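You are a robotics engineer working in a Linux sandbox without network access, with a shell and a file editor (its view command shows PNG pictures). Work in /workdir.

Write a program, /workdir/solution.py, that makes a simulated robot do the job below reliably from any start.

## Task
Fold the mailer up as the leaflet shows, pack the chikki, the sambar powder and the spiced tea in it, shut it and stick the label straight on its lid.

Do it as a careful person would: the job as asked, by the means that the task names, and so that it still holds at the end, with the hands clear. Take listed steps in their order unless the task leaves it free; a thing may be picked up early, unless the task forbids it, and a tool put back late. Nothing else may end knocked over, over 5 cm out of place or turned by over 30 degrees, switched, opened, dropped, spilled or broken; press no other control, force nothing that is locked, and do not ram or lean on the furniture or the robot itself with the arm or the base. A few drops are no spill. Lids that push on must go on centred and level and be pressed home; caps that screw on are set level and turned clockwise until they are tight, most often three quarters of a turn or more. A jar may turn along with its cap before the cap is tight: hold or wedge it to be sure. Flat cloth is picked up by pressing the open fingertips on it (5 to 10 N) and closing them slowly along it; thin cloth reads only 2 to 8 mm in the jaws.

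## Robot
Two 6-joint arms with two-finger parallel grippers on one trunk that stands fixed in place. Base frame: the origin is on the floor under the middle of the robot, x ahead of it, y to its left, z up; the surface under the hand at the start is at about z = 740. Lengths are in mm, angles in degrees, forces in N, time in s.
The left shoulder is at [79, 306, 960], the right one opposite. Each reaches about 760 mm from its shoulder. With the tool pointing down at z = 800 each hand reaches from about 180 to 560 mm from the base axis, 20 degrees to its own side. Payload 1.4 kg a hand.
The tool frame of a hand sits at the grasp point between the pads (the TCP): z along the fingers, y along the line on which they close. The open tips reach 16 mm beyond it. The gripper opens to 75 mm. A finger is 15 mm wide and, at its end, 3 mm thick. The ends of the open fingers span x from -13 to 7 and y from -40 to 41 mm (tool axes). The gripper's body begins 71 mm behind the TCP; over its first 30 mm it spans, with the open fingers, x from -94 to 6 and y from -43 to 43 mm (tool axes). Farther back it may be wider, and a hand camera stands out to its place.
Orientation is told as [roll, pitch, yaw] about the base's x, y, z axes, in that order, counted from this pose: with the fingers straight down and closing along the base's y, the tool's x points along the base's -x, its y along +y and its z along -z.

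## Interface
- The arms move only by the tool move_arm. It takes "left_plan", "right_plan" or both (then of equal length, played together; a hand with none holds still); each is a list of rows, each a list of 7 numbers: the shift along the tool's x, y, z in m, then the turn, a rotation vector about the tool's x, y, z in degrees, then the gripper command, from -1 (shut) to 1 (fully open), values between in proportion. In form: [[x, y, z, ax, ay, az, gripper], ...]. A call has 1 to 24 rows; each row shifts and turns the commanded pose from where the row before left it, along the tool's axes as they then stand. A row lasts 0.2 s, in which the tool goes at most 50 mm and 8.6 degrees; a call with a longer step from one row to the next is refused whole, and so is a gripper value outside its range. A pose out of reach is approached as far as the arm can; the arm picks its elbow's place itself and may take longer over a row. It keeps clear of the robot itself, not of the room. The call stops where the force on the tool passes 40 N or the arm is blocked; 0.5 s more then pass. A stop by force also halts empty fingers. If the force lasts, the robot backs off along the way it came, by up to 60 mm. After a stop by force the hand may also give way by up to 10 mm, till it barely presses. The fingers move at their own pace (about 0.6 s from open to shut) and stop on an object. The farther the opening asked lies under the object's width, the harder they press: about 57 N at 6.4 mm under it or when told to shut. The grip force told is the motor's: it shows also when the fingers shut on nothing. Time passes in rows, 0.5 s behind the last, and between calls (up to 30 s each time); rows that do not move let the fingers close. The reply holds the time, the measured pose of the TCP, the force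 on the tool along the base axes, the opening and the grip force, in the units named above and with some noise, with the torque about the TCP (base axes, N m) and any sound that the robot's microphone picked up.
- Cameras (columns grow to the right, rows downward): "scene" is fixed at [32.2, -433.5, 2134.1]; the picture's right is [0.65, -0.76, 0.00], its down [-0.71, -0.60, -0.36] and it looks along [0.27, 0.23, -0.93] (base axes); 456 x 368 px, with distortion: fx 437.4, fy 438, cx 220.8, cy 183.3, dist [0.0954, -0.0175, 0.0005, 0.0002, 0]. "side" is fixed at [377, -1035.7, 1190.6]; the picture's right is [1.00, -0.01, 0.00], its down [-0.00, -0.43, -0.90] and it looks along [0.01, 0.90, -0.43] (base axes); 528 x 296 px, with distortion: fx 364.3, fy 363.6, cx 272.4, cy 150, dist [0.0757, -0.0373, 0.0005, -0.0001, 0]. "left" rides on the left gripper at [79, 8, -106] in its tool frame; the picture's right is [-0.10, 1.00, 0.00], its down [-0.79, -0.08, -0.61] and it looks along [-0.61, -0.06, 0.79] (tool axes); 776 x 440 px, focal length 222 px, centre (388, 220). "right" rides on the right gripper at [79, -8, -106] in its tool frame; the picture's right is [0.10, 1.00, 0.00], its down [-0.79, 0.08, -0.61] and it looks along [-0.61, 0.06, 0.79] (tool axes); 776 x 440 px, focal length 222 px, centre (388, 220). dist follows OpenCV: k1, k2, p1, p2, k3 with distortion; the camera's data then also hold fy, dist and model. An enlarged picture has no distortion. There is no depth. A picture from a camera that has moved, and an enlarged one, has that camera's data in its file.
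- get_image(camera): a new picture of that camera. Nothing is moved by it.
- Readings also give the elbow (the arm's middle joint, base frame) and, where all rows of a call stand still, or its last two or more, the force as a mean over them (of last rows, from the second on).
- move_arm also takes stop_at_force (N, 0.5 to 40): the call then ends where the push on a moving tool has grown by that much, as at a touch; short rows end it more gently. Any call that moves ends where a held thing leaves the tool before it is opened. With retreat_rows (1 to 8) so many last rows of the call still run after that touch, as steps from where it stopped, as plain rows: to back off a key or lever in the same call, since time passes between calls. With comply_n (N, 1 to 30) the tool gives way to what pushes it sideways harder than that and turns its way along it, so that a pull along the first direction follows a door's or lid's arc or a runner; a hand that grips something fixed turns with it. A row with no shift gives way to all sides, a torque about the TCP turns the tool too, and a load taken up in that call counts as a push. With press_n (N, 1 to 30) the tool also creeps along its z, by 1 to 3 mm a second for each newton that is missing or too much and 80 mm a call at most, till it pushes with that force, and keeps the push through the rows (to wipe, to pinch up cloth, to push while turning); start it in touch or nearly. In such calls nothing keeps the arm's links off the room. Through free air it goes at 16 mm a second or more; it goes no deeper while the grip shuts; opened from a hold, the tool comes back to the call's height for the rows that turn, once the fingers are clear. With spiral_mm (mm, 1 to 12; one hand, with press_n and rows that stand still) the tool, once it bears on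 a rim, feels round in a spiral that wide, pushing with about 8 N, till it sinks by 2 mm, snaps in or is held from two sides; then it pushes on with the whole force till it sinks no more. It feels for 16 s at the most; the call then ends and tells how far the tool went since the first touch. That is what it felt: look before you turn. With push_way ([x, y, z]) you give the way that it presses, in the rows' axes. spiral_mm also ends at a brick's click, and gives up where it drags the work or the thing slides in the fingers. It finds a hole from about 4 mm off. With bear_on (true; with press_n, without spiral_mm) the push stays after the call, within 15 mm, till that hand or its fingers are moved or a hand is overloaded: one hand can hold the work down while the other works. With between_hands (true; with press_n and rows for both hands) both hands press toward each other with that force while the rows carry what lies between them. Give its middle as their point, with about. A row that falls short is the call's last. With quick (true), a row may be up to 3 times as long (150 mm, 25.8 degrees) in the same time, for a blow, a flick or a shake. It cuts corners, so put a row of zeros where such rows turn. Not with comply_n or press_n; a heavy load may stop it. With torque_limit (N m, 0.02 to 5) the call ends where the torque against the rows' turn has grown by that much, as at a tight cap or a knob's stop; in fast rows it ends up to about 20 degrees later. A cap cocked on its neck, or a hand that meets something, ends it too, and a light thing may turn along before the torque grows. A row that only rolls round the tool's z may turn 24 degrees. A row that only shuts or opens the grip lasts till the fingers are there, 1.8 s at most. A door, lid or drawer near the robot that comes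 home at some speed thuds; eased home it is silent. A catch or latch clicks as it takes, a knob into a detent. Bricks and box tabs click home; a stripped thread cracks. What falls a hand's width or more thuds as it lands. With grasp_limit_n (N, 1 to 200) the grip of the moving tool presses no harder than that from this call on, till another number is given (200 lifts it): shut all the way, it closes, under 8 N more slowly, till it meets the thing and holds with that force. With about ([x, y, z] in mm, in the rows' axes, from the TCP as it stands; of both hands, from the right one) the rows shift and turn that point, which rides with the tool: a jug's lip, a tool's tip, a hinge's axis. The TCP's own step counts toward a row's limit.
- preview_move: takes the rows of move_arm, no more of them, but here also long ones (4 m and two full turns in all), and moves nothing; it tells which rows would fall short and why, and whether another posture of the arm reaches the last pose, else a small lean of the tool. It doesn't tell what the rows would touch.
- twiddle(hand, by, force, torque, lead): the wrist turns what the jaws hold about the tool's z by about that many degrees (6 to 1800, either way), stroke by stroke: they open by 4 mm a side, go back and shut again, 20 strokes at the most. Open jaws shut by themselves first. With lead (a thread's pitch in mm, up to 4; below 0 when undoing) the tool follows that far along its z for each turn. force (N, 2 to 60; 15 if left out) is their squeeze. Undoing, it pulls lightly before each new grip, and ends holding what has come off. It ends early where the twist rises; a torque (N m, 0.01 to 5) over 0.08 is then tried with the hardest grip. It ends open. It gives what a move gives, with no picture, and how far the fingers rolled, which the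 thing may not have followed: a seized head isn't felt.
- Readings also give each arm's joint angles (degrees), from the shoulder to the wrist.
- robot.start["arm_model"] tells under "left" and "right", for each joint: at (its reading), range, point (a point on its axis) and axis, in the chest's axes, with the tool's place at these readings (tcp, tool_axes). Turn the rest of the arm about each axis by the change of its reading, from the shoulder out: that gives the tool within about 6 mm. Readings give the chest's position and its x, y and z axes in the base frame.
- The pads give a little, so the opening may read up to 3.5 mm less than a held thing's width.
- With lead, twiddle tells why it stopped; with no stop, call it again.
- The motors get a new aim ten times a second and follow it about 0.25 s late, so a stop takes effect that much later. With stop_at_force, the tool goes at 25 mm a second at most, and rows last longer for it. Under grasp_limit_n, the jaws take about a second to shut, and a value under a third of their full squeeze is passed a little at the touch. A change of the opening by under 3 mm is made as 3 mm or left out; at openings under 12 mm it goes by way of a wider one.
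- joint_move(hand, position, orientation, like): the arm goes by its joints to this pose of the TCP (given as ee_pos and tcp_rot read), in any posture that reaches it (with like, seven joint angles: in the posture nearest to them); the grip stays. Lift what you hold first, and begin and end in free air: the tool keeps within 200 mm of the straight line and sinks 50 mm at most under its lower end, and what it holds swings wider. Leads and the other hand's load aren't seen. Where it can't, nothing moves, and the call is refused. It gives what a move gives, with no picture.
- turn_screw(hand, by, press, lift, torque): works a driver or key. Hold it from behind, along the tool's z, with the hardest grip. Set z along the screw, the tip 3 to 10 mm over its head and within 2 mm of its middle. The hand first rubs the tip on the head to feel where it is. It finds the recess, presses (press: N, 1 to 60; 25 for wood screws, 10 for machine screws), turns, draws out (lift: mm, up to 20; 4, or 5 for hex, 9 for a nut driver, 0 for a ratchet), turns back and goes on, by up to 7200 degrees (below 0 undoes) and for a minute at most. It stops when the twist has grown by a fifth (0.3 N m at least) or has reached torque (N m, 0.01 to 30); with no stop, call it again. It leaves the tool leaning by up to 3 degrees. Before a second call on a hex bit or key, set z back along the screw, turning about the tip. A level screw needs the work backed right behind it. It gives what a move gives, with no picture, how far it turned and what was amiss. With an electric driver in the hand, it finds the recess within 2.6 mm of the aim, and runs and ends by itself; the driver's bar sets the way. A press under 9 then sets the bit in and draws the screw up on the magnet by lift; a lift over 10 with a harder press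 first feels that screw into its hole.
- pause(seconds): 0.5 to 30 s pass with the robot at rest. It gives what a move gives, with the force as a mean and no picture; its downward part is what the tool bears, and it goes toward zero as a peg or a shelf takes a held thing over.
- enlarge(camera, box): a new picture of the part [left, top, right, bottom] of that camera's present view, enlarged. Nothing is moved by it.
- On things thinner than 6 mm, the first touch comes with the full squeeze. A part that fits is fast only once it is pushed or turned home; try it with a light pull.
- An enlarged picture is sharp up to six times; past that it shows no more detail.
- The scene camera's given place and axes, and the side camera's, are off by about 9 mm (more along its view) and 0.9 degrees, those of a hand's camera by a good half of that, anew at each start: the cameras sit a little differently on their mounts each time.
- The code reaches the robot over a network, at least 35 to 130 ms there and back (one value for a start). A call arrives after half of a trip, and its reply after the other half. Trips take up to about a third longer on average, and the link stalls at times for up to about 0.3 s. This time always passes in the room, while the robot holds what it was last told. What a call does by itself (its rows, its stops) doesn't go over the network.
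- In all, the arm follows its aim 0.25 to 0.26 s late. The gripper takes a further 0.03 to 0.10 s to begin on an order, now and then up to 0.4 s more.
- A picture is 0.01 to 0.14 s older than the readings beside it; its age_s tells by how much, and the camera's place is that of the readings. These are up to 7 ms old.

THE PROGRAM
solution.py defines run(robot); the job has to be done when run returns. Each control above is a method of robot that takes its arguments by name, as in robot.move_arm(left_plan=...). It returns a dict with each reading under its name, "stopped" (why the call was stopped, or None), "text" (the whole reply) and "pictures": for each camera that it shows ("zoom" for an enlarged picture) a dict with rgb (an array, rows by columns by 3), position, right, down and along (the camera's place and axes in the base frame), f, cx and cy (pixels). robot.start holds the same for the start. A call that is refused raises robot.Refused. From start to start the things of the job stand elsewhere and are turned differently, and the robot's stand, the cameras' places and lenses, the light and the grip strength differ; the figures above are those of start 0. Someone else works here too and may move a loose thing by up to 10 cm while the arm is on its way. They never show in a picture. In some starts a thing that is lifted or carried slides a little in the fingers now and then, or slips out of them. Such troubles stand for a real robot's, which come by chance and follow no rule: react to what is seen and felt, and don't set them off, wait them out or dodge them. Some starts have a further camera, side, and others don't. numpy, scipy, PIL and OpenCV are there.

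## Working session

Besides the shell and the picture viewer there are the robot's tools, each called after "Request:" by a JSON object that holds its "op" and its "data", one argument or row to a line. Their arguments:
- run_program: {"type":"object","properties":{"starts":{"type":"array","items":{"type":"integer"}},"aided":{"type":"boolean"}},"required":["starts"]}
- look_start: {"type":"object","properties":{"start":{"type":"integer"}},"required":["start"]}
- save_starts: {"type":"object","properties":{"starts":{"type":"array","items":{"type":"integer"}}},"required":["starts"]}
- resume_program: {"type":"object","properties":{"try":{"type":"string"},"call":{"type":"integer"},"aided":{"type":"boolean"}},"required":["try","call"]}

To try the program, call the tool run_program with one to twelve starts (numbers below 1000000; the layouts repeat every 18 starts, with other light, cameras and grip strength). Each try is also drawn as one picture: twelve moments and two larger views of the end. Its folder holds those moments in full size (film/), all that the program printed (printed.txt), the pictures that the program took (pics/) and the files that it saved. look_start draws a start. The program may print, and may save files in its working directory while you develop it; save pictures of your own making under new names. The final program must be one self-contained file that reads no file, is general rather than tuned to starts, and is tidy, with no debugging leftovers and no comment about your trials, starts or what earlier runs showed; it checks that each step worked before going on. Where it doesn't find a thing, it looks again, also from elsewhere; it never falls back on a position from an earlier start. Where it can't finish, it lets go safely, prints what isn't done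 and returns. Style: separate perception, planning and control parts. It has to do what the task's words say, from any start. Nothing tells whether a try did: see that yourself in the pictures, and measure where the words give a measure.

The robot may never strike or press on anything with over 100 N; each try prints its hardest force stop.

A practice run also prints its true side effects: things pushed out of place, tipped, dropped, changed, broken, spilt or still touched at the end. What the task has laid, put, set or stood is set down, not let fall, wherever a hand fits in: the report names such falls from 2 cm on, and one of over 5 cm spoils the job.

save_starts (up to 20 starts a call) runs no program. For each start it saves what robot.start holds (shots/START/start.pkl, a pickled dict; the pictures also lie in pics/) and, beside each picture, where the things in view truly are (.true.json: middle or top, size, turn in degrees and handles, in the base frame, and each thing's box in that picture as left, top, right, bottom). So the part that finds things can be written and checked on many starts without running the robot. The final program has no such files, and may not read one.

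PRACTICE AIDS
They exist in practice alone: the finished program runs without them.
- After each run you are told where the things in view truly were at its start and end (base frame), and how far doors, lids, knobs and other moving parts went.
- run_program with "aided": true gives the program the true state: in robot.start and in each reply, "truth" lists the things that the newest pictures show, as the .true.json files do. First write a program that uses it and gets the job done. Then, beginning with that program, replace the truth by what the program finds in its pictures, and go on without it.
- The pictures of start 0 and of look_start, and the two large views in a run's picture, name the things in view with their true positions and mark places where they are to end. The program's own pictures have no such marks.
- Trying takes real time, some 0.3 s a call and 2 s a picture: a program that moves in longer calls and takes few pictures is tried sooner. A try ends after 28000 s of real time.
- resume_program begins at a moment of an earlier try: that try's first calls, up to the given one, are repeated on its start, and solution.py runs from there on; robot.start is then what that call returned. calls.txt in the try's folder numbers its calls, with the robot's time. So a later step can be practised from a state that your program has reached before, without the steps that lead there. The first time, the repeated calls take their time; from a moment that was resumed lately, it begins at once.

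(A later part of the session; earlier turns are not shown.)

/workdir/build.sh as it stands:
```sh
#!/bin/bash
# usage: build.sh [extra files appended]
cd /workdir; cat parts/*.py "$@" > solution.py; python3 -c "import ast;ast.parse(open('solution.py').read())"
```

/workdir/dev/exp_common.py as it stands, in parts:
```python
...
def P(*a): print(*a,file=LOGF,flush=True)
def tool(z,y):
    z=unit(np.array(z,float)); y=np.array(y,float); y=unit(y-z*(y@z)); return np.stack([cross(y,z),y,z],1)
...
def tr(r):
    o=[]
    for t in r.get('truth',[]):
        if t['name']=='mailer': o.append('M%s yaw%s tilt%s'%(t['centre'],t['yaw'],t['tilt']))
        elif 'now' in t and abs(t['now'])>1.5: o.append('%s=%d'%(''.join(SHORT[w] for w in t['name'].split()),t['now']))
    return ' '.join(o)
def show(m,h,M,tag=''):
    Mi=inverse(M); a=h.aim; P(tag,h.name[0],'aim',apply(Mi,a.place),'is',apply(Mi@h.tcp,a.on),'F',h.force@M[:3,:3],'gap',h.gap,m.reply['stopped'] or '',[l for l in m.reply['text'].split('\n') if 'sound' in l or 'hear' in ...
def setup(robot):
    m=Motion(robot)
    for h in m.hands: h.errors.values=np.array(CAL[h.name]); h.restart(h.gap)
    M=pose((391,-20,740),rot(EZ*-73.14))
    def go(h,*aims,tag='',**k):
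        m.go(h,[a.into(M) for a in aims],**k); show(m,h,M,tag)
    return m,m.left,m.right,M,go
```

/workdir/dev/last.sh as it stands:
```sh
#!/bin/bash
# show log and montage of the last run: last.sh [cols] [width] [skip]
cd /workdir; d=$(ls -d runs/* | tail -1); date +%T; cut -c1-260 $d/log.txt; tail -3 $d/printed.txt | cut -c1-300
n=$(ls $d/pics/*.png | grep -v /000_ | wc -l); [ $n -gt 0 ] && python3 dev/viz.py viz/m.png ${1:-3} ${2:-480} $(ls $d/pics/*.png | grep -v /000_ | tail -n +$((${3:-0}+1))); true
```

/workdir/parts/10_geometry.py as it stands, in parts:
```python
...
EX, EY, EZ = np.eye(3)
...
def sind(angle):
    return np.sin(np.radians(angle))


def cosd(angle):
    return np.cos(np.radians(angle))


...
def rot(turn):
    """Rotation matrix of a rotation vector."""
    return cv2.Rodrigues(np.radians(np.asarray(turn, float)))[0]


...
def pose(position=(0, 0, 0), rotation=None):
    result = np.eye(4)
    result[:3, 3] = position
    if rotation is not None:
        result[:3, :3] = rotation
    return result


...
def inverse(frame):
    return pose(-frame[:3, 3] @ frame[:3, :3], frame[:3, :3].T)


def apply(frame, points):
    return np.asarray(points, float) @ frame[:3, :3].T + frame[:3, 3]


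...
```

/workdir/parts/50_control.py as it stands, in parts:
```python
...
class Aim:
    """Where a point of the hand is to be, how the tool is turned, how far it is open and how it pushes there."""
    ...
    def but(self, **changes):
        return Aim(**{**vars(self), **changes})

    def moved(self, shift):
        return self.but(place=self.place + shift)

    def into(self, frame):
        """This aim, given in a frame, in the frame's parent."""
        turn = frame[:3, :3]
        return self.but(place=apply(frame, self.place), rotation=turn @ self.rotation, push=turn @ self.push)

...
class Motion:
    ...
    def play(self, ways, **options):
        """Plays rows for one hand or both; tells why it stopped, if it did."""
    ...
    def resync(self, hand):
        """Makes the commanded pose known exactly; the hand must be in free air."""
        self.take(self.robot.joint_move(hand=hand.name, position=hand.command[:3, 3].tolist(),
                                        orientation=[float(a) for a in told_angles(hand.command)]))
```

Request:
{"op": "run_program", "data": {
  "starts": [10],
  "aided": true
}}

```text
start 10: the program ran to its end; ended at 22 s after 19 calls; force stops 0; side effects: parcel is still touched; picture: runs/009_start10/film.png
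truly, at the start (base frame, mm): mailer middle [391.0, -20.0, 741.0], turned -73.0 degrees; chikki middle [373.0, -516.0, 749.0], turned -139.0 degrees; mailer inside top [395.0, -19.0, 743.0], turned -73.0 degrees; sambar powder middle [370.0, 331.0, 751.0], turned 179.0 degrees; spiced tea middle [294.0, -304.0, 751.0], turned -154.0 degrees; label middle [545.0, -311.0, 815.0], turned -74.0 degrees; mailer right front ear middle [341.0, -162.0, 741.0], turned to -0.0 degrees (shut 90.0, open 0.0); mailer right wall top middle [439.0, -178.0, 741.0], turned to 0.0 degrees (shut 90.0, open 0.0); mailer right inner wall middle [449.0, -210.0, 741.0], turned to 0.0 degrees (shut 90.0, open 0.0); mailer right outer wall middle [429.0, -144.0, 741.0], turned to -0.0 degrees (shut 90.0, open 0.0); mailer left inner wall middle [333.0, 170.0, 741.0], turned to 0.0 degrees (shut 90.0, open 0.0); mailer front wall middle [304.0, -46.0, 741.0], turned to 0.0 degrees (shut 90.0, open 0.0); mailer left wall top middle [343.0, 138.0, 741.0], turned to 0.0 degrees (shut 90.0, open 0.0); mailer right back ear middle [511.0, -110.0, 741.0], turned to 0.0 degrees (shut 90.0, open 0.0); label feeder middle [581.0, -300.0, 777.0], turned -74.0 degrees; mailer left outer wall middle [353.0, 104.0, 741.0], turned to -0.0 degrees (shut 90.0, open 0.0)
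truly, at the end (base frame, mm): mailer middle [399.0, -21.0, 741.0], turned -69.0 degrees; chikki middle [373.0, -516.0, 749.0], turned -139.0 degrees; mailer inside top [402.0, -19.0, 743.0], turned -69.0 degrees; sambar powder middle [370.0, 331.0, 751.0], turned 179.0 degrees; spiced tea middle [294.0, -304.0, 751.0], turned -154.0 degrees; label middle [545.0, -311.0, 815.0], turned -74.0 degrees; mailer left outer wall middle [352.0, 101.0, 742.0], turned to 0.0 degrees (shut 90.0, open 0.0); mailer left back ear middle [439.0, 124.0, 742.0], turned to 0.0 degrees (shut 90.0, open 0.0); mailer front wall middle [314.0, -53.0, 742.0], turned to 1.2 degrees (shut 90.0, open 0.0); mailer left wall top middle [340.0, 133.0, 742.0], turned to -0.0 degrees (shut 90.0, open 0.0); mailer back wall middle [483.0, 12.0, 741.0], turned to 0.0 degrees (shut 90.0, open 0.0); mailer right front ear middle [359.0, -166.0, 742.0], turned to 0.0 degrees (shut 90.0, open 0.0); mailer left inner wall middle [328.0, 165.0, 742.0], turned to -0.0 degrees (shut 90.0, open 0.0); mailer left front ear middle [272.0, 61.0, 742.0], turned to 0.0 degrees (shut 90.0, open 0.0); mailer right outer wall middle [445.0, -142.0, 742.0], turned to 0.0 degrees (shut 90.0, open 0.0); mailer left lid wing middle [528.0, 147.0, 742.0], turned to 0.0 degrees (shut 90.0, open 0.0)
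truly, parts that move: mailer right front ear turns from 90 (shut) to 0 (open) degrees: -0 at the start, -0 to -0 on the way, 0 at the end; mailer right wall top turns from 90 (shut) to 0 (open) degrees: 0 at the start, 0 to 0 on the way, 0 at the end; mailer right inner wall turns from 90 (shut) to 0 (open) degrees: 0 at the start, 0 to 0 on the way, 0 at the end; mailer right outer wall turns from 90 (shut) to 0 (open) degrees: -0 at the start, -0 to -0 on the way, 0 at the end; mailer left inner wall turns from 90 (shut) to 0 (open) degrees: 0 at the start, 0 to 0 on the way, -0 at the end; mailer front wall turns from 90 (shut) to 0 (open) degrees: 0 at the start, 0 to 1.2 on the way, 1.2 at the end; mailer left wall top turns from 90 (shut) to 0 (open) degrees: 0 at the start, 0 to 0 on the way, -0 at the end; mailer right back ear turns from 90 (shut) to 0 (open) degrees: 0 at the start, 0 to 0 on the way, -0 at the end
```

```bash
/workdir/dev/last.sh 2 600
```

```text
07:14:14
 l aim [-70.  35.   6.] is [-72.9  32.3   6.4] F [-2.5  0.6 13.1] gap 0.0   M[391.0, -20.0, 741.0] yaw-73.0 tilt0
 r aim [  40. -130.   12.] is [  40.  -130.9   12.2] F [-0.  -1.1  1.4] gap 74.9   M[391.0, -20.0, 741.0] yaw-73.0 tilt0
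 r aim [  40. -127.    3.] is [  39.8 -126.4    4.2] F [ 0.4 -1.3  0.3] gap 74.9   M[391.0, -20.0, 741.0] yaw-73.0 tilt0
 r aim [  40. -127.    2.] is [  40.6 -127.     2.4] F [ 0.6 -1.4  2. ] gap 74.9   M[391.0, -20.0, 741.0] yaw-73.0 tilt0
 r aim [  40. -122.    2.] is [  40.8 -126.     2.1] F [ 0.9 -7.   7.2] gap 74.9   M[391.0, -20.0, 741.0] yaw-73.0 tilt0
 r aim [  40. -121.    2.] is [  41.7 -117.6    2.6] F [ 0.4 -3.1  1.1] gap 74.9   M[393.0, -20.0, 741.0] yaw-72.0 tilt0
 r aim [  40. -121.    2.] is [  43.6 -115.     3.1] F [ 1.3 -6.5  1.7] gap 74.9   M[395.0, -20.0, 741.0] yaw-71.0 tilt0
5 r aim [  40.  -120.8    7.4] is [ 34.7 -79.   27. ] F [-0.5 -0.4 -2.5] gap 74.9   M[399.0, -21.0, 741.0] yaw-69.0 tilt0
10 r aim [  40.  -120.1   12.8] is [ 33.5 -74.3  32.2] F [ 0.1  2.  -1.1] gap 74.9   M[399.0, -21.0, 741.0] yaw-69.0 tilt0
M[399.0, -21.0, 741.0] yaw-69.0 tilt0
20 r aim [  40.  -117.3   23.2] is [ 35.5 -77.4  38.7] F [ 0.2  0.4 -1.7] gap 74.9   M[399.0, -21.0, 741.0] yaw-69.0 tilt0
30 r aim [  40.  -112.7   33. ] is [ 38.8 -91.2  40.8] F [ 0.3 -0.6 -1.1] gap 74.9   M[399.0, -21.0, 741.0] yaw-69.0 tilt0
M[399.0, -21.0, 741.0] yaw-69.0 tilt0
45 r aim [  40.  -102.8   45.8] is [ 38.6 -86.4  51.5] F [-0.1 -1.4 -0.5] gap 74.9   M[399.0, -21.0, 741.0] yaw-69.0 tilt0
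60 r aim [ 40.  -90.   55.7] is [ 39.9 -81.2  55.5] F [ 1.7 -4.8  0.7] gap 74.9   M[399.0, -21.0, 741.0] yaw-69.0 tilt0
M[399.0, -21.0, 741.0] yaw-69.0 tilt0
```

View /workdir/viz/m.png

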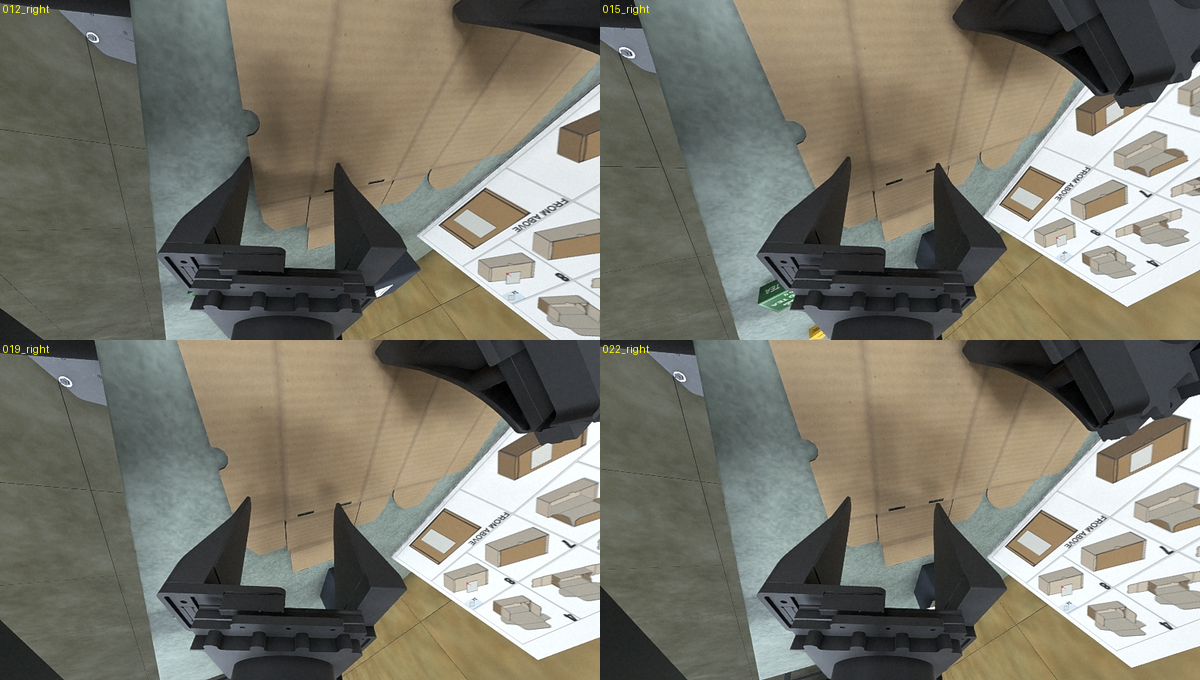

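```bash
cd /workdir; cat > dev/e1.py <<'EOF'
def run(robot):
    m,L,R,M,go=setup(robot)
    m.resync(R)
    def R_(t): return tool((0,-sind(t),-cosd(t)),(0,1,0))
    A=lambda gap:(0,gap/2,16)
    b=Aim((40,-50,100),R_(-3),75,A(75))
    go(R,b,b.but(place=(40,-50,14)))
    go(R,b.but(place=(40,-50,5)),step=5)
    go(R,b.but(place=(40,-50,4),push=(0,0,-8)),step=5)
    robot.get_image(camera='right')
    c=b.but(place=(40,-50,4),push=(0,0,-8),on=A(71),gap=0)
    m.play({R:[c.into(M)]*8},grasp_limit_n=4); show(m,R,M); P(m.reply['right_grip_force'])
    m.play({R:[c.into(M)]*5}); show(m,R,M); P(m.reply['right_grip_force'])
    robot.get_image(camera='right')
    for t in (3,10,20,30):
        go(R,c.but(rotation=R_(t),on=A(R.gap)),turn=3,tag=t); P(m.reply['right_grip_force'],apply(inverse(M)@R.tcp,(0,-R.gap/2,16)))
        P(tr(robot.get_image(camera='right')))
    m.play({R:[R.aim.but(gap=75)]*4},grasp_limit_n=200); show(m,R,M)
    go(R,Aim((40,-90,100),R_(0),75))
    P(tr(robot.get_image(camera='right')))
    P(tr(robot.pause(seconds=3)))
EOF
./build.sh dev/exp_common.py dev/e1.py
```

```text
(no output)
```

Request:
{"op": "run_program", "data": {
  "starts": [10],
  "aided": true
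}}

```text
start 10: the program ran to its end; ended at 25 s after 20 calls; force stops 0; side effects: none; picture: runs/010_start10/film.png
truly, at the start (base frame, mm): mailer middle [391.0, -20.0, 741.0], turned -73.0 degrees; chikki middle [373.0, -516.0, 749.0], turned -139.0 degrees; mailer inside top [395.0, -19.0, 743.0], turned -73.0 degrees; sambar powder middle [370.0, 331.0, 751.0], turned 179.0 degrees; spiced tea middle [294.0, -304.0, 751.0], turned -154.0 degrees; label middle [545.0, -311.0, 815.0], turned -74.0 degrees; mailer right front ear middle [341.0, -162.0, 741.0], turned to -0.0 degrees (shut 90.0, open 0.0); mailer right wall top middle [439.0, -178.0, 741.0], turned to 0.0 degrees (shut 90.0, open 0.0); mailer right inner wall middle [449.0, -210.0, 741.0], turned to 0.0 degrees (shut 90.0, open 0.0); mailer right outer wall middle [429.0, -144.0, 741.0], turned to -0.0 degrees (shut 90.0, open 0.0); mailer left inner wall middle [333.0, 170.0, 741.0], turned to 0.0 degrees (shut 90.0, open 0.0); mailer front wall middle [304.0, -46.0, 741.0], turned to 0.0 degrees (shut 90.0, open 0.0); mailer left wall top middle [343.0, 138.0, 741.0], turned to 0.0 degrees (shut 90.0, open 0.0); mailer right back ear middle [511.0, -110.0, 741.0], turned to 0.0 degrees (shut 90.0, open 0.0); label feeder middle [581.0, -300.0, 777.0], turned -74.0 degrees; mailer left outer wall middle [353.0, 104.0, 741.0], turned to -0.0 degrees (shut 90.0, open 0.0)
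truly, at the end (base frame, mm): mailer middle [396.0, -19.0, 742.0], turned -72.0 degrees; chikki middle [373.0, -516.0, 749.0], turned -139.0 degrees; mailer inside top [400.0, -18.0, 743.0], turned -72.0 degrees; sambar powder middle [370.0, 331.0, 751.0], turned 179.0 degrees; spiced tea middle [294.0, -304.0, 751.0], turned -154.0 degrees; label middle [545.0, -311.0, 815.0], turned -74.0 degrees; mailer front wall middle [310.0, -46.0, 742.0], turned to 0.2 degrees (shut 90.0, open 0.0); mailer right front ear middle [348.0, -162.0, 742.0], turned to 0.0 degrees (shut 90.0, open 0.0); mailer right outer wall middle [435.0, -143.0, 742.0], turned to -0.0 degrees (shut 90.0, open 0.0); mailer right wall top middle [446.0, -176.0, 742.0], turned to -0.0 degrees (shut 90.0, open 0.0); mailer left front ear middle [274.0, 69.0, 742.0], turned to 0.0 degrees (shut 90.0, open 0.0); mailer right inner wall middle [456.0, -209.0, 742.0], turned to 0.0 degrees (shut 90.0, open 0.0); mailer back wall middle [482.0, 9.0, 742.0], turned to -0.0 degrees (shut 90.0, open 0.0); mailer left outer wall middle [356.0, 105.0, 742.0], turned to 0.0 degrees (shut 90.0, open 0.0); mailer right back ear middle [518.0, -107.0, 742.0], turned to 0.0 degrees (shut 90.0, open 0.0); mailer left wall top middle [345.0, 138.0, 742.0], turned to 0.0 degrees (shut 90.0, open 0.0)
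truly, parts that move: mailer right front ear turns from 90 (shut) to 0 (open) degrees: -0 at the start, -0 to -0 on the way, 0 at the end; mailer right wall top turns from 90 (shut) to 0 (open) degrees: 0 at the start, 0 to 0 on the way, -0 at the end; mailer right inner wall turns from 90 (shut) to 0 (open) degrees: 0 at the start, 0 to 0 on the way, 0 at the end; mailer right outer wall turns from 90 (shut) to 0 (open) degrees: -0 at the start, -0 to -0 on the way, -0 at the end; mailer left inner wall turns from 90 (shut) to 0 (open) degrees: 0 at the start, 0 to 0 on the way, 0 at the end; mailer front wall turns from 90 (shut) to 0 (open) degrees: 0 at the start, 0 to 13.9 on the way, 0.2 at the end; mailer left wall top turns from 90 (shut) to 0 (open) degrees: 0 at the start, 0 to 0 on the way, 0 at the end; mailer right back ear turns from 90 (shut) to 0 (open) degrees: 0 at the start, 0 to 0 on the way, 0 at the end
```

```bash
/workdir/dev/last.sh 3 480 1
```

```text
07:16:14
 r aim [ 40. -50.  14.] is [ 39.6 -52.1  12. ] F [-0.1  0.6  1.8] gap 74.9   M[391.0, -20.0, 741.0] yaw-73.0 tilt0
 r aim [ 40. -50.   5.] is [ 39.9 -53.2   5. ] F [ 0.9 -0.8  5.2] gap 74.9   M[391.0, -20.0, 741.0] yaw-73.0 tilt0
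 r aim [ 40. -50.   4.] is [ 41.1 -54.4   3.6] F [ 0.9  3.6 11.3] gap 74.9   M[391.0, -20.0, 741.0] yaw-73.0 tilt0
 r aim [ 40. -50.   4.] is [ 42.6 -54.6   3.5] F [ 0.5 -2.5 10.1] gap 66.8   M[390.0, -20.0, 742.0] yaw-73.0 tilt0
6.5
 r aim [ 40. -50.   4.] is [ 42.6 -54.6   3.5] F [ 1.3 -2.6 10.9] gap 66.8   M[390.0, -20.0, 742.0] yaw-73.0 tilt0
7.0
3 r aim [ 40. -50.   4.] is [ 42.9 -56.3   3.9] F [ 0.8 -3.6  8.5] gap 66.8   M[390.0, -20.0, 741.0] yaw-73.0 tilt0 f=6
5.2 [  42.8 -122.9    8.6]
M[390.0, -20.0, 741.0] yaw-73.0 tilt0 f=6
10 r aim [ 40. -50.   4.] is [ 42.6 -56.    4.1] F [ 0.9 -2.9  8.4] gap 66.5   M[390.0, -20.0, 741.0] yaw-73.0 tilt0 f=13
4.1 [  42.5 -121.4   17. ]
M[390.0, -20.0, 741.0] yaw-73.0 tilt0 f=13
20 r aim [ 40. -50.   4.] is [ 42.8 -51.8   2.3] F [ 1.4 -3.9  3.1] gap 50.4   M[388.0, -21.0, 741.0] yaw-73.0 tilt0
0.0 [  42.5 -106.6   22.6]
M[388.0, -21.0, 742.0] yaw-73.0 tilt0
30 r aim [ 40. -50.   4.] is [ 42.1 -53.2  -0.2] F [ 1.6 -5.4  7.3] gap 26.6   M[387.0, -21.0, 742.0] yaw-74.0 tilt0
0.2 [ 42.  -86.3  19.4]
M[386.0, -21.0, 741.0] yaw-74.0 tilt0
 r aim [ 40. -50.   4.] is [ 43.5 -72.2  12.7] F [ 0.  -1.6  3.4] gap 74.5   M[390.0, -20.0, 742.0] yaw-73.0 tilt0
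 r aim [ 40. -90. 100.] is [ 39.7 -89.6  99. ] F [-0.2  5.1  0.2] gap 74.9   M[396.0, -19.0, 742.0] yaw-72.0 tilt0
M[396.0, -19.0, 742.0] yaw-72.0 tilt0
M[396.0, -19.0, 742.0] yaw-72.0 tilt0
```

View /workdir/viz/m.png

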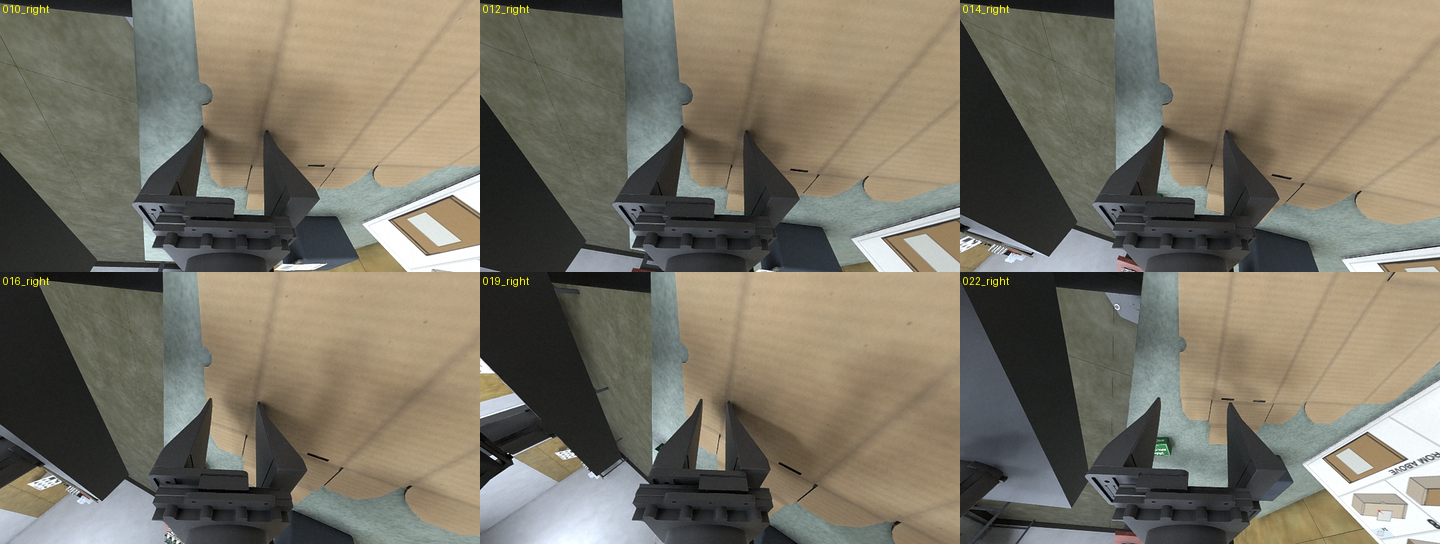

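```bash
cd /workdir; cat >> dev/exp_common.py <<'EOF'
def mailer_of(r):
    T={t['name']:t for t in r['truth']}; t=T['mailer']; return pose((*t['centre'][:2],740),rot(EZ*t['yaw']))
EOF
cat > dev/e1.py <<'EOF'
def run(robot):
    m,L,R,M,go=setup(robot)
    m.resync(R)
    def R_(t): return tool((0,-sind(t),-cosd(t)),(0,1,0))
    A=lambda gap:(0,gap/2,16)
    for lim,press,turn,top in ((8,14,6,24),(12,18,3,36)):
        b=Aim((40,-48,60),R_(-4),75,A(75))
        go(R,b,b.but(place=(40,-48,14)))
        go(R,b.but(place=(40,-48,5)),b.but(place=(40,-48,4),push=(0,0,-press)),step=5)
        c=b.but(place=(40,-48,4),push=(0,0,-press),on=A(71),gap=0)
        m.play({R:[c.into(M)]*8},grasp_limit_n=lim); show(m,R,M); P(m.reply['right_grip_force'])
        robot.enlarge(camera='right',box=[290,160,480,268])
        for t in (12,top):
            go(R,c.but(rotation=R_(t),on=A(R.gap)),turn=turn,tag=t); P(m.reply['right_grip_force'],apply(inverse(M)@R.tcp,(0,-R.gap/2,16)))
            robot.enlarge(camera='right',box=[290,160,480,268])
        m.play({R:[R.aim.but(gap=75,on=A(75),push=(0,0,-3))]*4},grasp_limit_n=200); show(m,R,M)
        go(R,R.aim.but(push=(0,0,0)).moved((0,0,30)).into(inverse(M)),Aim((40,-90,80),R_(0),75))
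        r=robot.get_image(camera='right'); P(tr(r)); M[:]=mailer_of(r)
EOF
./build.sh dev/exp_common.py dev/e1.py
```

```text
(no output)
```

Request:
{"op": "run_program", "data": {
  "starts": [10],
  "aided": true
}}

```text
start 10: the program ran to its end; ended at 27 s after 23 calls; force stops 1, the hardest at 40 N; side effects: none; picture: runs/011_start10/film.png
truly, at the start (base frame, mm): mailer middle [391.0, -20.0, 741.0], turned -73.0 degrees; chikki middle [373.0, -516.0, 749.0], turned -139.0 degrees; mailer inside top [395.0, -19.0, 743.0], turned -73.0 degrees; sambar powder middle [370.0, 331.0, 751.0], turned 179.0 degrees; spiced tea middle [294.0, -304.0, 751.0], turned -154.0 degrees; label middle [545.0, -311.0, 815.0], turned -74.0 degrees; mailer right front ear middle [341.0, -162.0, 741.0], turned to -0.0 degrees (shut 90.0, open 0.0); mailer right wall top middle [439.0, -178.0, 741.0], turned to 0.0 degrees (shut 90.0, open 0.0); mailer right inner wall middle [449.0, -210.0, 741.0], turned to 0.0 degrees (shut 90.0, open 0.0); mailer right outer wall middle [429.0, -144.0, 741.0], turned to -0.0 degrees (shut 90.0, open 0.0); mailer left inner wall middle [333.0, 170.0, 741.0], turned to 0.0 degrees (shut 90.0, open 0.0); mailer front wall middle [304.0, -46.0, 741.0], turned to 0.0 degrees (shut 90.0, open 0.0); mailer left wall top middle [343.0, 138.0, 741.0], turned to 0.0 degrees (shut 90.0, open 0.0); mailer right back ear middle [511.0, -110.0, 741.0], turned to 0.0 degrees (shut 90.0, open 0.0); label feeder middle [581.0, -300.0, 777.0], turned -74.0 degrees; mailer left outer wall middle [353.0, 104.0, 741.0], turned to -0.0 degrees (shut 90.0, open 0.0)
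truly, at the end (base frame, mm): mailer middle [392.0, -20.0, 742.0], turned -73.0 degrees; chikki middle [373.0, -516.0, 749.0], turned -139.0 degrees; mailer inside top [396.0, -19.0, 743.0], turned -73.0 degrees; sambar powder middle [370.0, 331.0, 751.0], turned 179.0 degrees; spiced tea middle [294.0, -304.0, 751.0], turned -154.0 degrees; label middle [545.0, -311.0, 815.0], turned -74.0 degrees; mailer front wall middle [306.0, -46.0, 747.0], turned to 10.0 degrees (shut 90.0, open 0.0); mailer right front ear middle [342.0, -162.0, 747.0], turned to 0.0 degrees (shut 90.0, open 0.0); mailer right outer wall middle [430.0, -144.0, 742.0], turned to 0.4 degrees (shut 90.0, open 0.0); mailer right wall top middle [440.0, -177.0, 742.0], turned to -0.0 degrees (shut 90.0, open 0.0); mailer left front ear middle [272.0, 70.0, 747.0], turned to 0.0 degrees (shut 90.0, open 0.0); mailer right inner wall middle [450.0, -210.0, 742.0], turned to -0.0 degrees (shut 90.0, open 0.0); mailer back wall middle [478.0, 7.0, 742.0], turned to -0.0 degrees (shut 90.0, open 0.0); mailer left outer wall middle [354.0, 105.0, 742.0], turned to 0.0 degrees (shut 90.0, open 0.0); mailer right back ear middle [512.0, -110.0, 742.0], turned to 0.0 degrees (shut 90.0, open 0.0); mailer left wall top middle [344.0, 138.0, 742.0], turned to -0.0 degrees (shut 90.0, open 0.0)
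truly, parts that move: mailer right front ear turns from 90 (shut) to 0 (open) degrees: -0 at the start, -0 to -0 on the way, 0 at the end; mailer right wall top turns from 90 (shut) to 0 (open) degrees: 0 at the start, 0 to 0 on the way, -0 at the end; mailer right inner wall turns from 90 (shut) to 0 (open) degrees: 0 at the start, 0 to 0 on the way, -0 at the end; mailer right outer wall turns from 90 (shut) to 0 (open) degrees: -0 at the start, -0 to 0.4 on the way, 0.4 at the end; mailer left inner wall turns from 90 (shut) to 0 (open) degrees: 0 at the start, 0 to 0 on the way, 0 at the end; mailer front wall turns from 90 (shut) to 0 (open) degrees: 0 at the start, 0 to 24.3 on the way, 10 at the end; mailer left wall top turns from 90 (shut) to 0 (open) degrees: 0 at the start, 0 to 0 on the way, -0 at the end; mailer right back ear turns from 90 (shut) to 0 (open) degrees: 0 at the start, 0 to 0 on the way, 0 at the end
```

```bash
/workdir/dev/last.sh 4 380
```

```text
07:18:34
 r aim [ 40. -48.  14.] is [ 40.4 -50.8  13.5] F [-0.1  0.   0.7] gap 74.9   M[391.0, -20.0, 741.0] yaw-73.0 tilt0
 r aim [ 40. -48.   4.] is [ 42.3 -54.4   3.4] F [ 0.7  3.  15.9] gap 74.5   M[391.0, -20.0, 741.0] yaw-73.0 tilt0
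 r aim [ 40. -48.   4.] is [ 43.  -56.1   2.7] F [ 0.1 -1.3 15.6] gap 66.8   M[390.0, -20.0, 742.0] yaw-73.0 tilt0
10.0
12 r aim [ 40. -48.   4.] is [ 44.  -55.9   3.7] F [ 0.5 -3.3 12.4] gap 66.1   M[390.0, -20.0, 741.0] yaw-73.0 tilt0 f=17
5.7 [  43.3 -120.5   19.3]
24 r aim [ 40. -48.   4.] is [ 43.9 -50.1   0.5] F [ 0.5 -3.  13.6] gap 48.6   M[390.0, -20.0, 742.0] yaw-73.0 tilt0 f=7
0.0 [  43.3 -102.2   24.4]
 r aim [ 40. -48.   4.] is [ 41.7 -59.6   5.8] F [1.  1.6 3.8] gap 74.9   M[390.0, -20.0, 742.0] yaw-73.0 tilt0 f=7
 r aim [ 40. -90.  80.] is [ 39.3 -89.6  77.4] F [-0.9  2.3  0.6] gap 74.9   M[390.0, -20.0, 742.0] yaw-73.0 tilt0 f=7
M[390.0, -20.0, 742.0] yaw-73.0 tilt0 f=7
 r aim [ 40. -48.  14.] is [ 39.5 -51.1  12.3] F [ 1.4 -1.6  0.9] gap 74.9   M[390.0, -20.0, 742.0] yaw-73.0 tilt0 f=7
 r aim [ 40. -48.   4.] is [ 43.1 -56.7   1.8] F [ 0.4  2.9 22. ] gap 74.5   M[390.0, -20.0, 742.0] yaw-73.0 tilt0 f=7
 r aim [ 40. -48.   4.] is [ 42.3 -56.7   2.2] F [ 0.8 -2.9 20.4] gap 66.1   M[389.0, -21.0, 742.0] yaw-73.0 tilt0 f=7
13.4
12 r aim [ 40. -48.   4.] is [ 42.9 -56.    3.1] F [ 1.2 -3.3 19. ] gap 65.1   M[389.0, -21.0, 741.0] yaw-73.0 tilt0 f=24
7.7 [  42.1 -119.8   18.4]
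36 r aim [ 40.  -84.2  34.1] is [ 40.  -84.2  34.1] F [-0.2  1.4  1. ] gap 60.9 stopped in row 4 (right hand): the force on the tool passed its limit at 40 N (the readings are from after the stop); the commanded pose is now the measured one  M[391.0, -20.0, 74
0.0 [  39.7 -118.4   30.7]
 r aim [ 40.  -84.2  34.1] is [ 44.8 -85.6  25.2] F [-0.2  1.8 -0.3] gap 74.9   M[392.0, -20.0, 742.0] yaw-73.0 tilt0 f=10
 r aim [ 40. -90.  80.] is [ 42.4 -86.9  74.4] F [ 0.2 -2.4 -0.8] gap 74.9   M[392.0, -20.0, 742.0] yaw-73.0 tilt0 f=10
M[392.0, -20.0, 742.0] yaw-73.0 tilt0 f=10
```

View /workdir/viz/m.png

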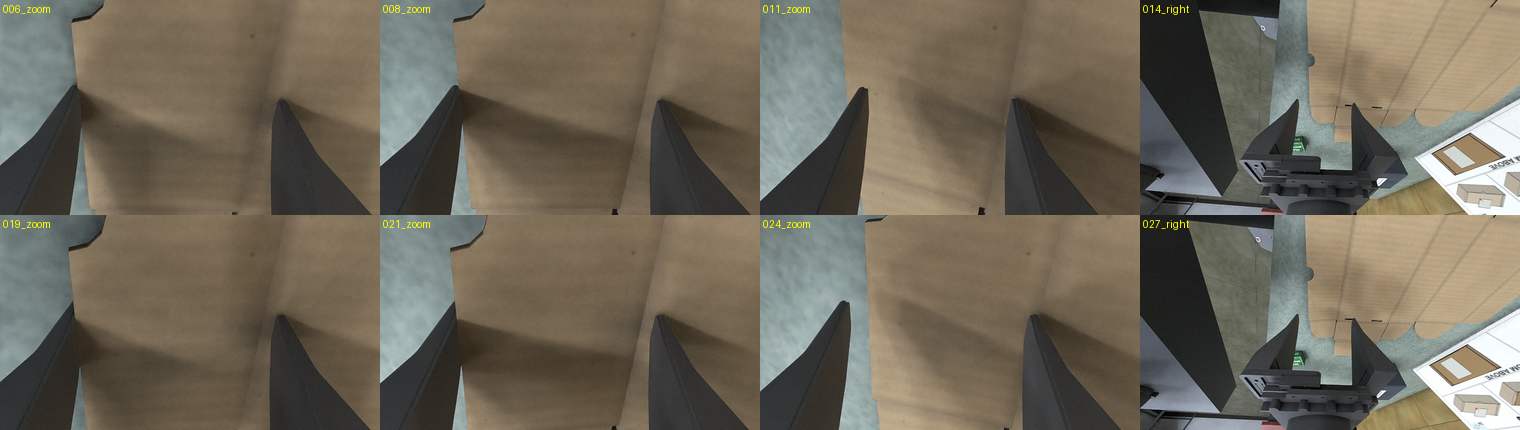

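```bash
cd /workdir && ls && cat parts/10_geometry.py parts/20_kinematics.py parts/30_camera.py
```

```text
build.sh
dev
parts
pics
runs
shots
solution.py
start0
viz
import itertools

import cv2
import numpy as np

# ============================================================================
# Geometry: poses are 4 x 4 matrices, lengths mm, angles degrees
# ============================================================================

EX, EY, EZ = np.eye(3)
FINGERS_DOWN = np.diag([-1.0, 1.0, -1.0])


def vec(*values):
    return np.array(values, float)


def unit(v):
    return v / np.linalg.norm(v)


def cross(a, b):
    return vec(a[1] * b[2] - a[2] * b[1], a[2] * b[0] - a[0] * b[2], a[0] * b[1] - a[1] * b[0])


def sind(angle):
    return np.sin(np.radians(angle))


def cosd(angle):
    return np.cos(np.radians(angle))


def wrap(angle, period=360.0):
    return (angle + period / 2) % period - period / 2


def rot(turn):
    """Rotation matrix of a rotation vector."""
    return cv2.Rodrigues(np.radians(np.asarray(turn, float)))[0]


def turn_of(rotation):
    """Rotation vector of a rotation matrix."""
    skew = vec(rotation[2, 1] - rotation[1, 2], rotation[0, 2] - rotation[2, 0], rotation[1, 0] - rotation[0, 1]) / 2
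    sine, cosine = np.linalg.norm(skew), (np.trace(rotation) - 1) / 2
    if cosine < -0.99:
        return np.degrees(cv2.Rodrigues(np.ascontiguousarray(rotation))[0].ravel())
    return np.degrees(skew * (np.arctan2(sine, cosine) / sine if sine > 1e-9 else 1.0))


def pose(position=(0, 0, 0), rotation=None):
    result = np.eye(4)
    result[:3, 3] = position
    if rotation is not None:
        result[:3, :3] = rotation
    return result


def nudge(six):
    """Pose of a shift and a rotation vector."""
    return pose(six[:3], rot(six[3:6]))


def inverse(frame):
    return pose(-frame[:3, 3] @ frame[:3, :3], frame[:3, :3].T)


def apply(frame, points):
    return np.asarray(points, float) @ frame[:3, :3].T + frame[:3, 3]


def turned(point, turn):
    """Pose that turns about an axis through a point."""
    rotation = rot(turn)
    return pose(point - rotation @ point, rotation)


def difference(a, b):
    """Shift and turn from pose a to pose b, along a's axes."""
    step = inverse(a) @ b
    return np.r_[step[:3, 3], turn_of(step[:3, :3])]


def blend(a, b, part):
    return a @ nudge(difference(a, b) * part)


def shifted(frame, shift):
    return pose(shift) @ frame


def heading(direction):
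    return np.degrees(np.arctan2(direction[1], direction[0]))


# ============================================================================
# The arms' kinematics
# ============================================================================

class Linkage:
    """Closed-form kinematics of one arm, with its measures from the robot's arm model.

    The six angles are: swing, shoulder, elbow, wrist pitch, wrist yaw, roll.
    """

    LIMITS = np.array([[-140, 140], [-88, 118], [2, 175], [-88, 88], [-88, 88], [-118, 118]], float)

    def __init__(self, model, chest):
        used = [i for i, (low, high) in enumerate(model["range"]) if high > low]
        point, axis = np.array(model["point"])[used] + chest, np.array(model["axis"])[used]
        tcp, (tool_x, _, tool_z) = np.array(model["tcp"]) + chest, np.array(model["tool_axes"])
        self.foot = vec(point[0, 0], point[0, 1], point[1, 2])
        self.offset = np.linalg.norm(point[1, :2] - point[0, :2])
        self.upper = np.linalg.norm(point[2] - point[1])
        self.fore = np.linalg.norm(point[3] - point[2])
        bend = np.arccos(unit(point[2] - point[1]) @ unit(point[3] - point[2]))
        self.crank = model["at"][used[2]] - np.degrees(bend)
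        wrist = point[4] - axis[4] * ((point[4] - point[3]) @ axis[4])
        self.wrist = np.linalg.norm(wrist - point[3])
        self.tool = vec((tcp - wrist) @ tool_x, 0, (tcp - wrist) @ tool_z)

    def chain(self, q):
        """The TCP's pose, and a point and the axis of each joint."""
        out, side = vec(cosd(q[0]), sind(q[0]), 0), vec(-sind(q[0]), cosd(q[0]), 0)
        fore, pitch = q[1] + q[2] - self.crank, q[1] + q[2] + q[3] - 90
        ahead, above = out * cosd(pitch) - EZ * sind(pitch), out * sind(pitch) + EZ * cosd(pitch)
        shoulder = self.foot + self.offset * out
        elbow = shoulder + self.upper * (out * sind(q[1]) + EZ * cosd(q[1]))
        knuckle = elbow + self.fore * (out * sind(fore) + EZ * cosd(fore))
        wrist = knuckle + self.wrist * ahead
        z, across = ahead * cosd(q[4]) + side * sind(q[4]), side * cosd(q[4]) - ahead * sind(q[4])
        axes = np.stack([across * sind(q[5]) - above * cosd(q[5]), across * cosd(q[5]) + above * sind(q[5]), z], 1)
        points = np.array([self.foot, shoulder, elbow, knuckle, wrist, wrist])
        return pose(wrist + axes @ self.tool, axes), points, np.array([EZ, side, side, side, above, z])

    def forward(self, q):
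        return self.chain(q)[0]

    def solve(self, tcp):
        """Joint angles for a pose, and their least distance from a limit (below 0: out of reach)."""
        x, y, z = tcp[:3, :3].T
        reach = tcp[:3, 3] - tcp[:3, :3] @ self.tool - self.foot
        swing = heading(reach)
        out, side = vec(cosd(swing), sind(swing), 0), vec(-sind(swing), cosd(swing), 0)
        pitch = heading((z @ out, -z[2]))
        above = out * sind(pitch) + EZ * cosd(pitch)
        u = np.hypot(reach[0], reach[1]) - self.offset - self.wrist * cosd(pitch)
        v = reach[2] + self.wrist * sind(pitch)
        cosine = (u * u + v * v - self.upper ** 2 - self.fore ** 2) / (2 * self.upper * self.fore)
        bend = np.degrees(np.arccos(np.clip(cosine, -1, 1)))
        shoulder = heading((v, u)) - heading((self.upper + self.fore * cosd(bend), self.fore * sind(bend)))
        elbow = bend + self.crank
        q = vec(swing, shoulder, elbow, pitch + 90 - shoulder - elbow,
                np.degrees(np.arcsin(np.clip(z @ side, -1, 1))), heading((-x @ above, y @ above)))
        stretch = (self.upper + self.fore - np.hypot(u, v) - 4) / 2
        return q, min(np.minimum(q - self.LIMITS[:, 0], self.LIMITS[:, 1] - q).min(), stretch)


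class Errors:
    """How an arm and its camera truly differ from their readings."""

    # joint zeros, the foot's pose, sag per metre of lever, the camera's pose on the hand
    SPREAD = np.r_[1, 1, 1, 2.5, 2.5, 3, [4] * 3, [0.7] * 3, [1.5] * 4, [6] * 3, [0.6] * 3]

    def __init__(self, linkage, mount):
        self.linkage, self.mount, self.values = linkage, mount, np.zeros(len(self.SPREAD))

    def joint_error(self, q):
        tcp, points, axes = self.linkage.chain(q)
        lever = apply(tcp, (-40, 0, -110)) - points
        torque = (lever[:, 0] * axes[:, 1] - lever[:, 1] * axes[:, 0]) / 1000
        return self.values[:6] + np.r_[0, self.values[12:16], 0] * torque

    def foot_error(self):
        return pose(self.values[6:9]) @ turned(self.linkage.foot, self.values[9:12])

    def true_tcp(self, q):
        return self.foot_error() @ self.linkage.forward(q + self.joint_error(q))

    def true_mount(self):
        return pose(self.mount[:3, 3] + self.values[16:19], rot(self.values[19:22]) @ self.mount[:3, :3])

    def reading_for(self, tcp):
        """The joint readings at which the TCP truly has this pose, and their distance from a limit."""
        q, margin = self.linkage.solve(inverse(self.foot_error()) @ tcp)
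        q = q - self.joint_error(q)
        limits = self.linkage.LIMITS
        return q, min(margin + 3, np.minimum(q - limits[:, 0], limits[:, 1] - q).min())


def read_pose(position, angles):
    """Pose of a position and [roll, pitch, yaw] as the robot tells them."""
    return pose(position, rot(EZ * angles[2]) @ rot(EY * angles[1]) @ rot(EX * angles[0]) @ FINGERS_DOWN)


def told_angles(tcp):
    r = tcp[:3, :3] @ FINGERS_DOWN
    return [heading((r[2, 2], r[2, 1])), heading((np.hypot(r[0, 0], r[1, 0]), -r[2, 0])), heading(r[:, 0])]


def camera_pose(picture):
    axes = np.stack([picture["right"], picture["down"], picture["along"]], 1)
    u, _, vt = np.linalg.svd(axes)
    return pose(picture["position"], u @ vt)
```

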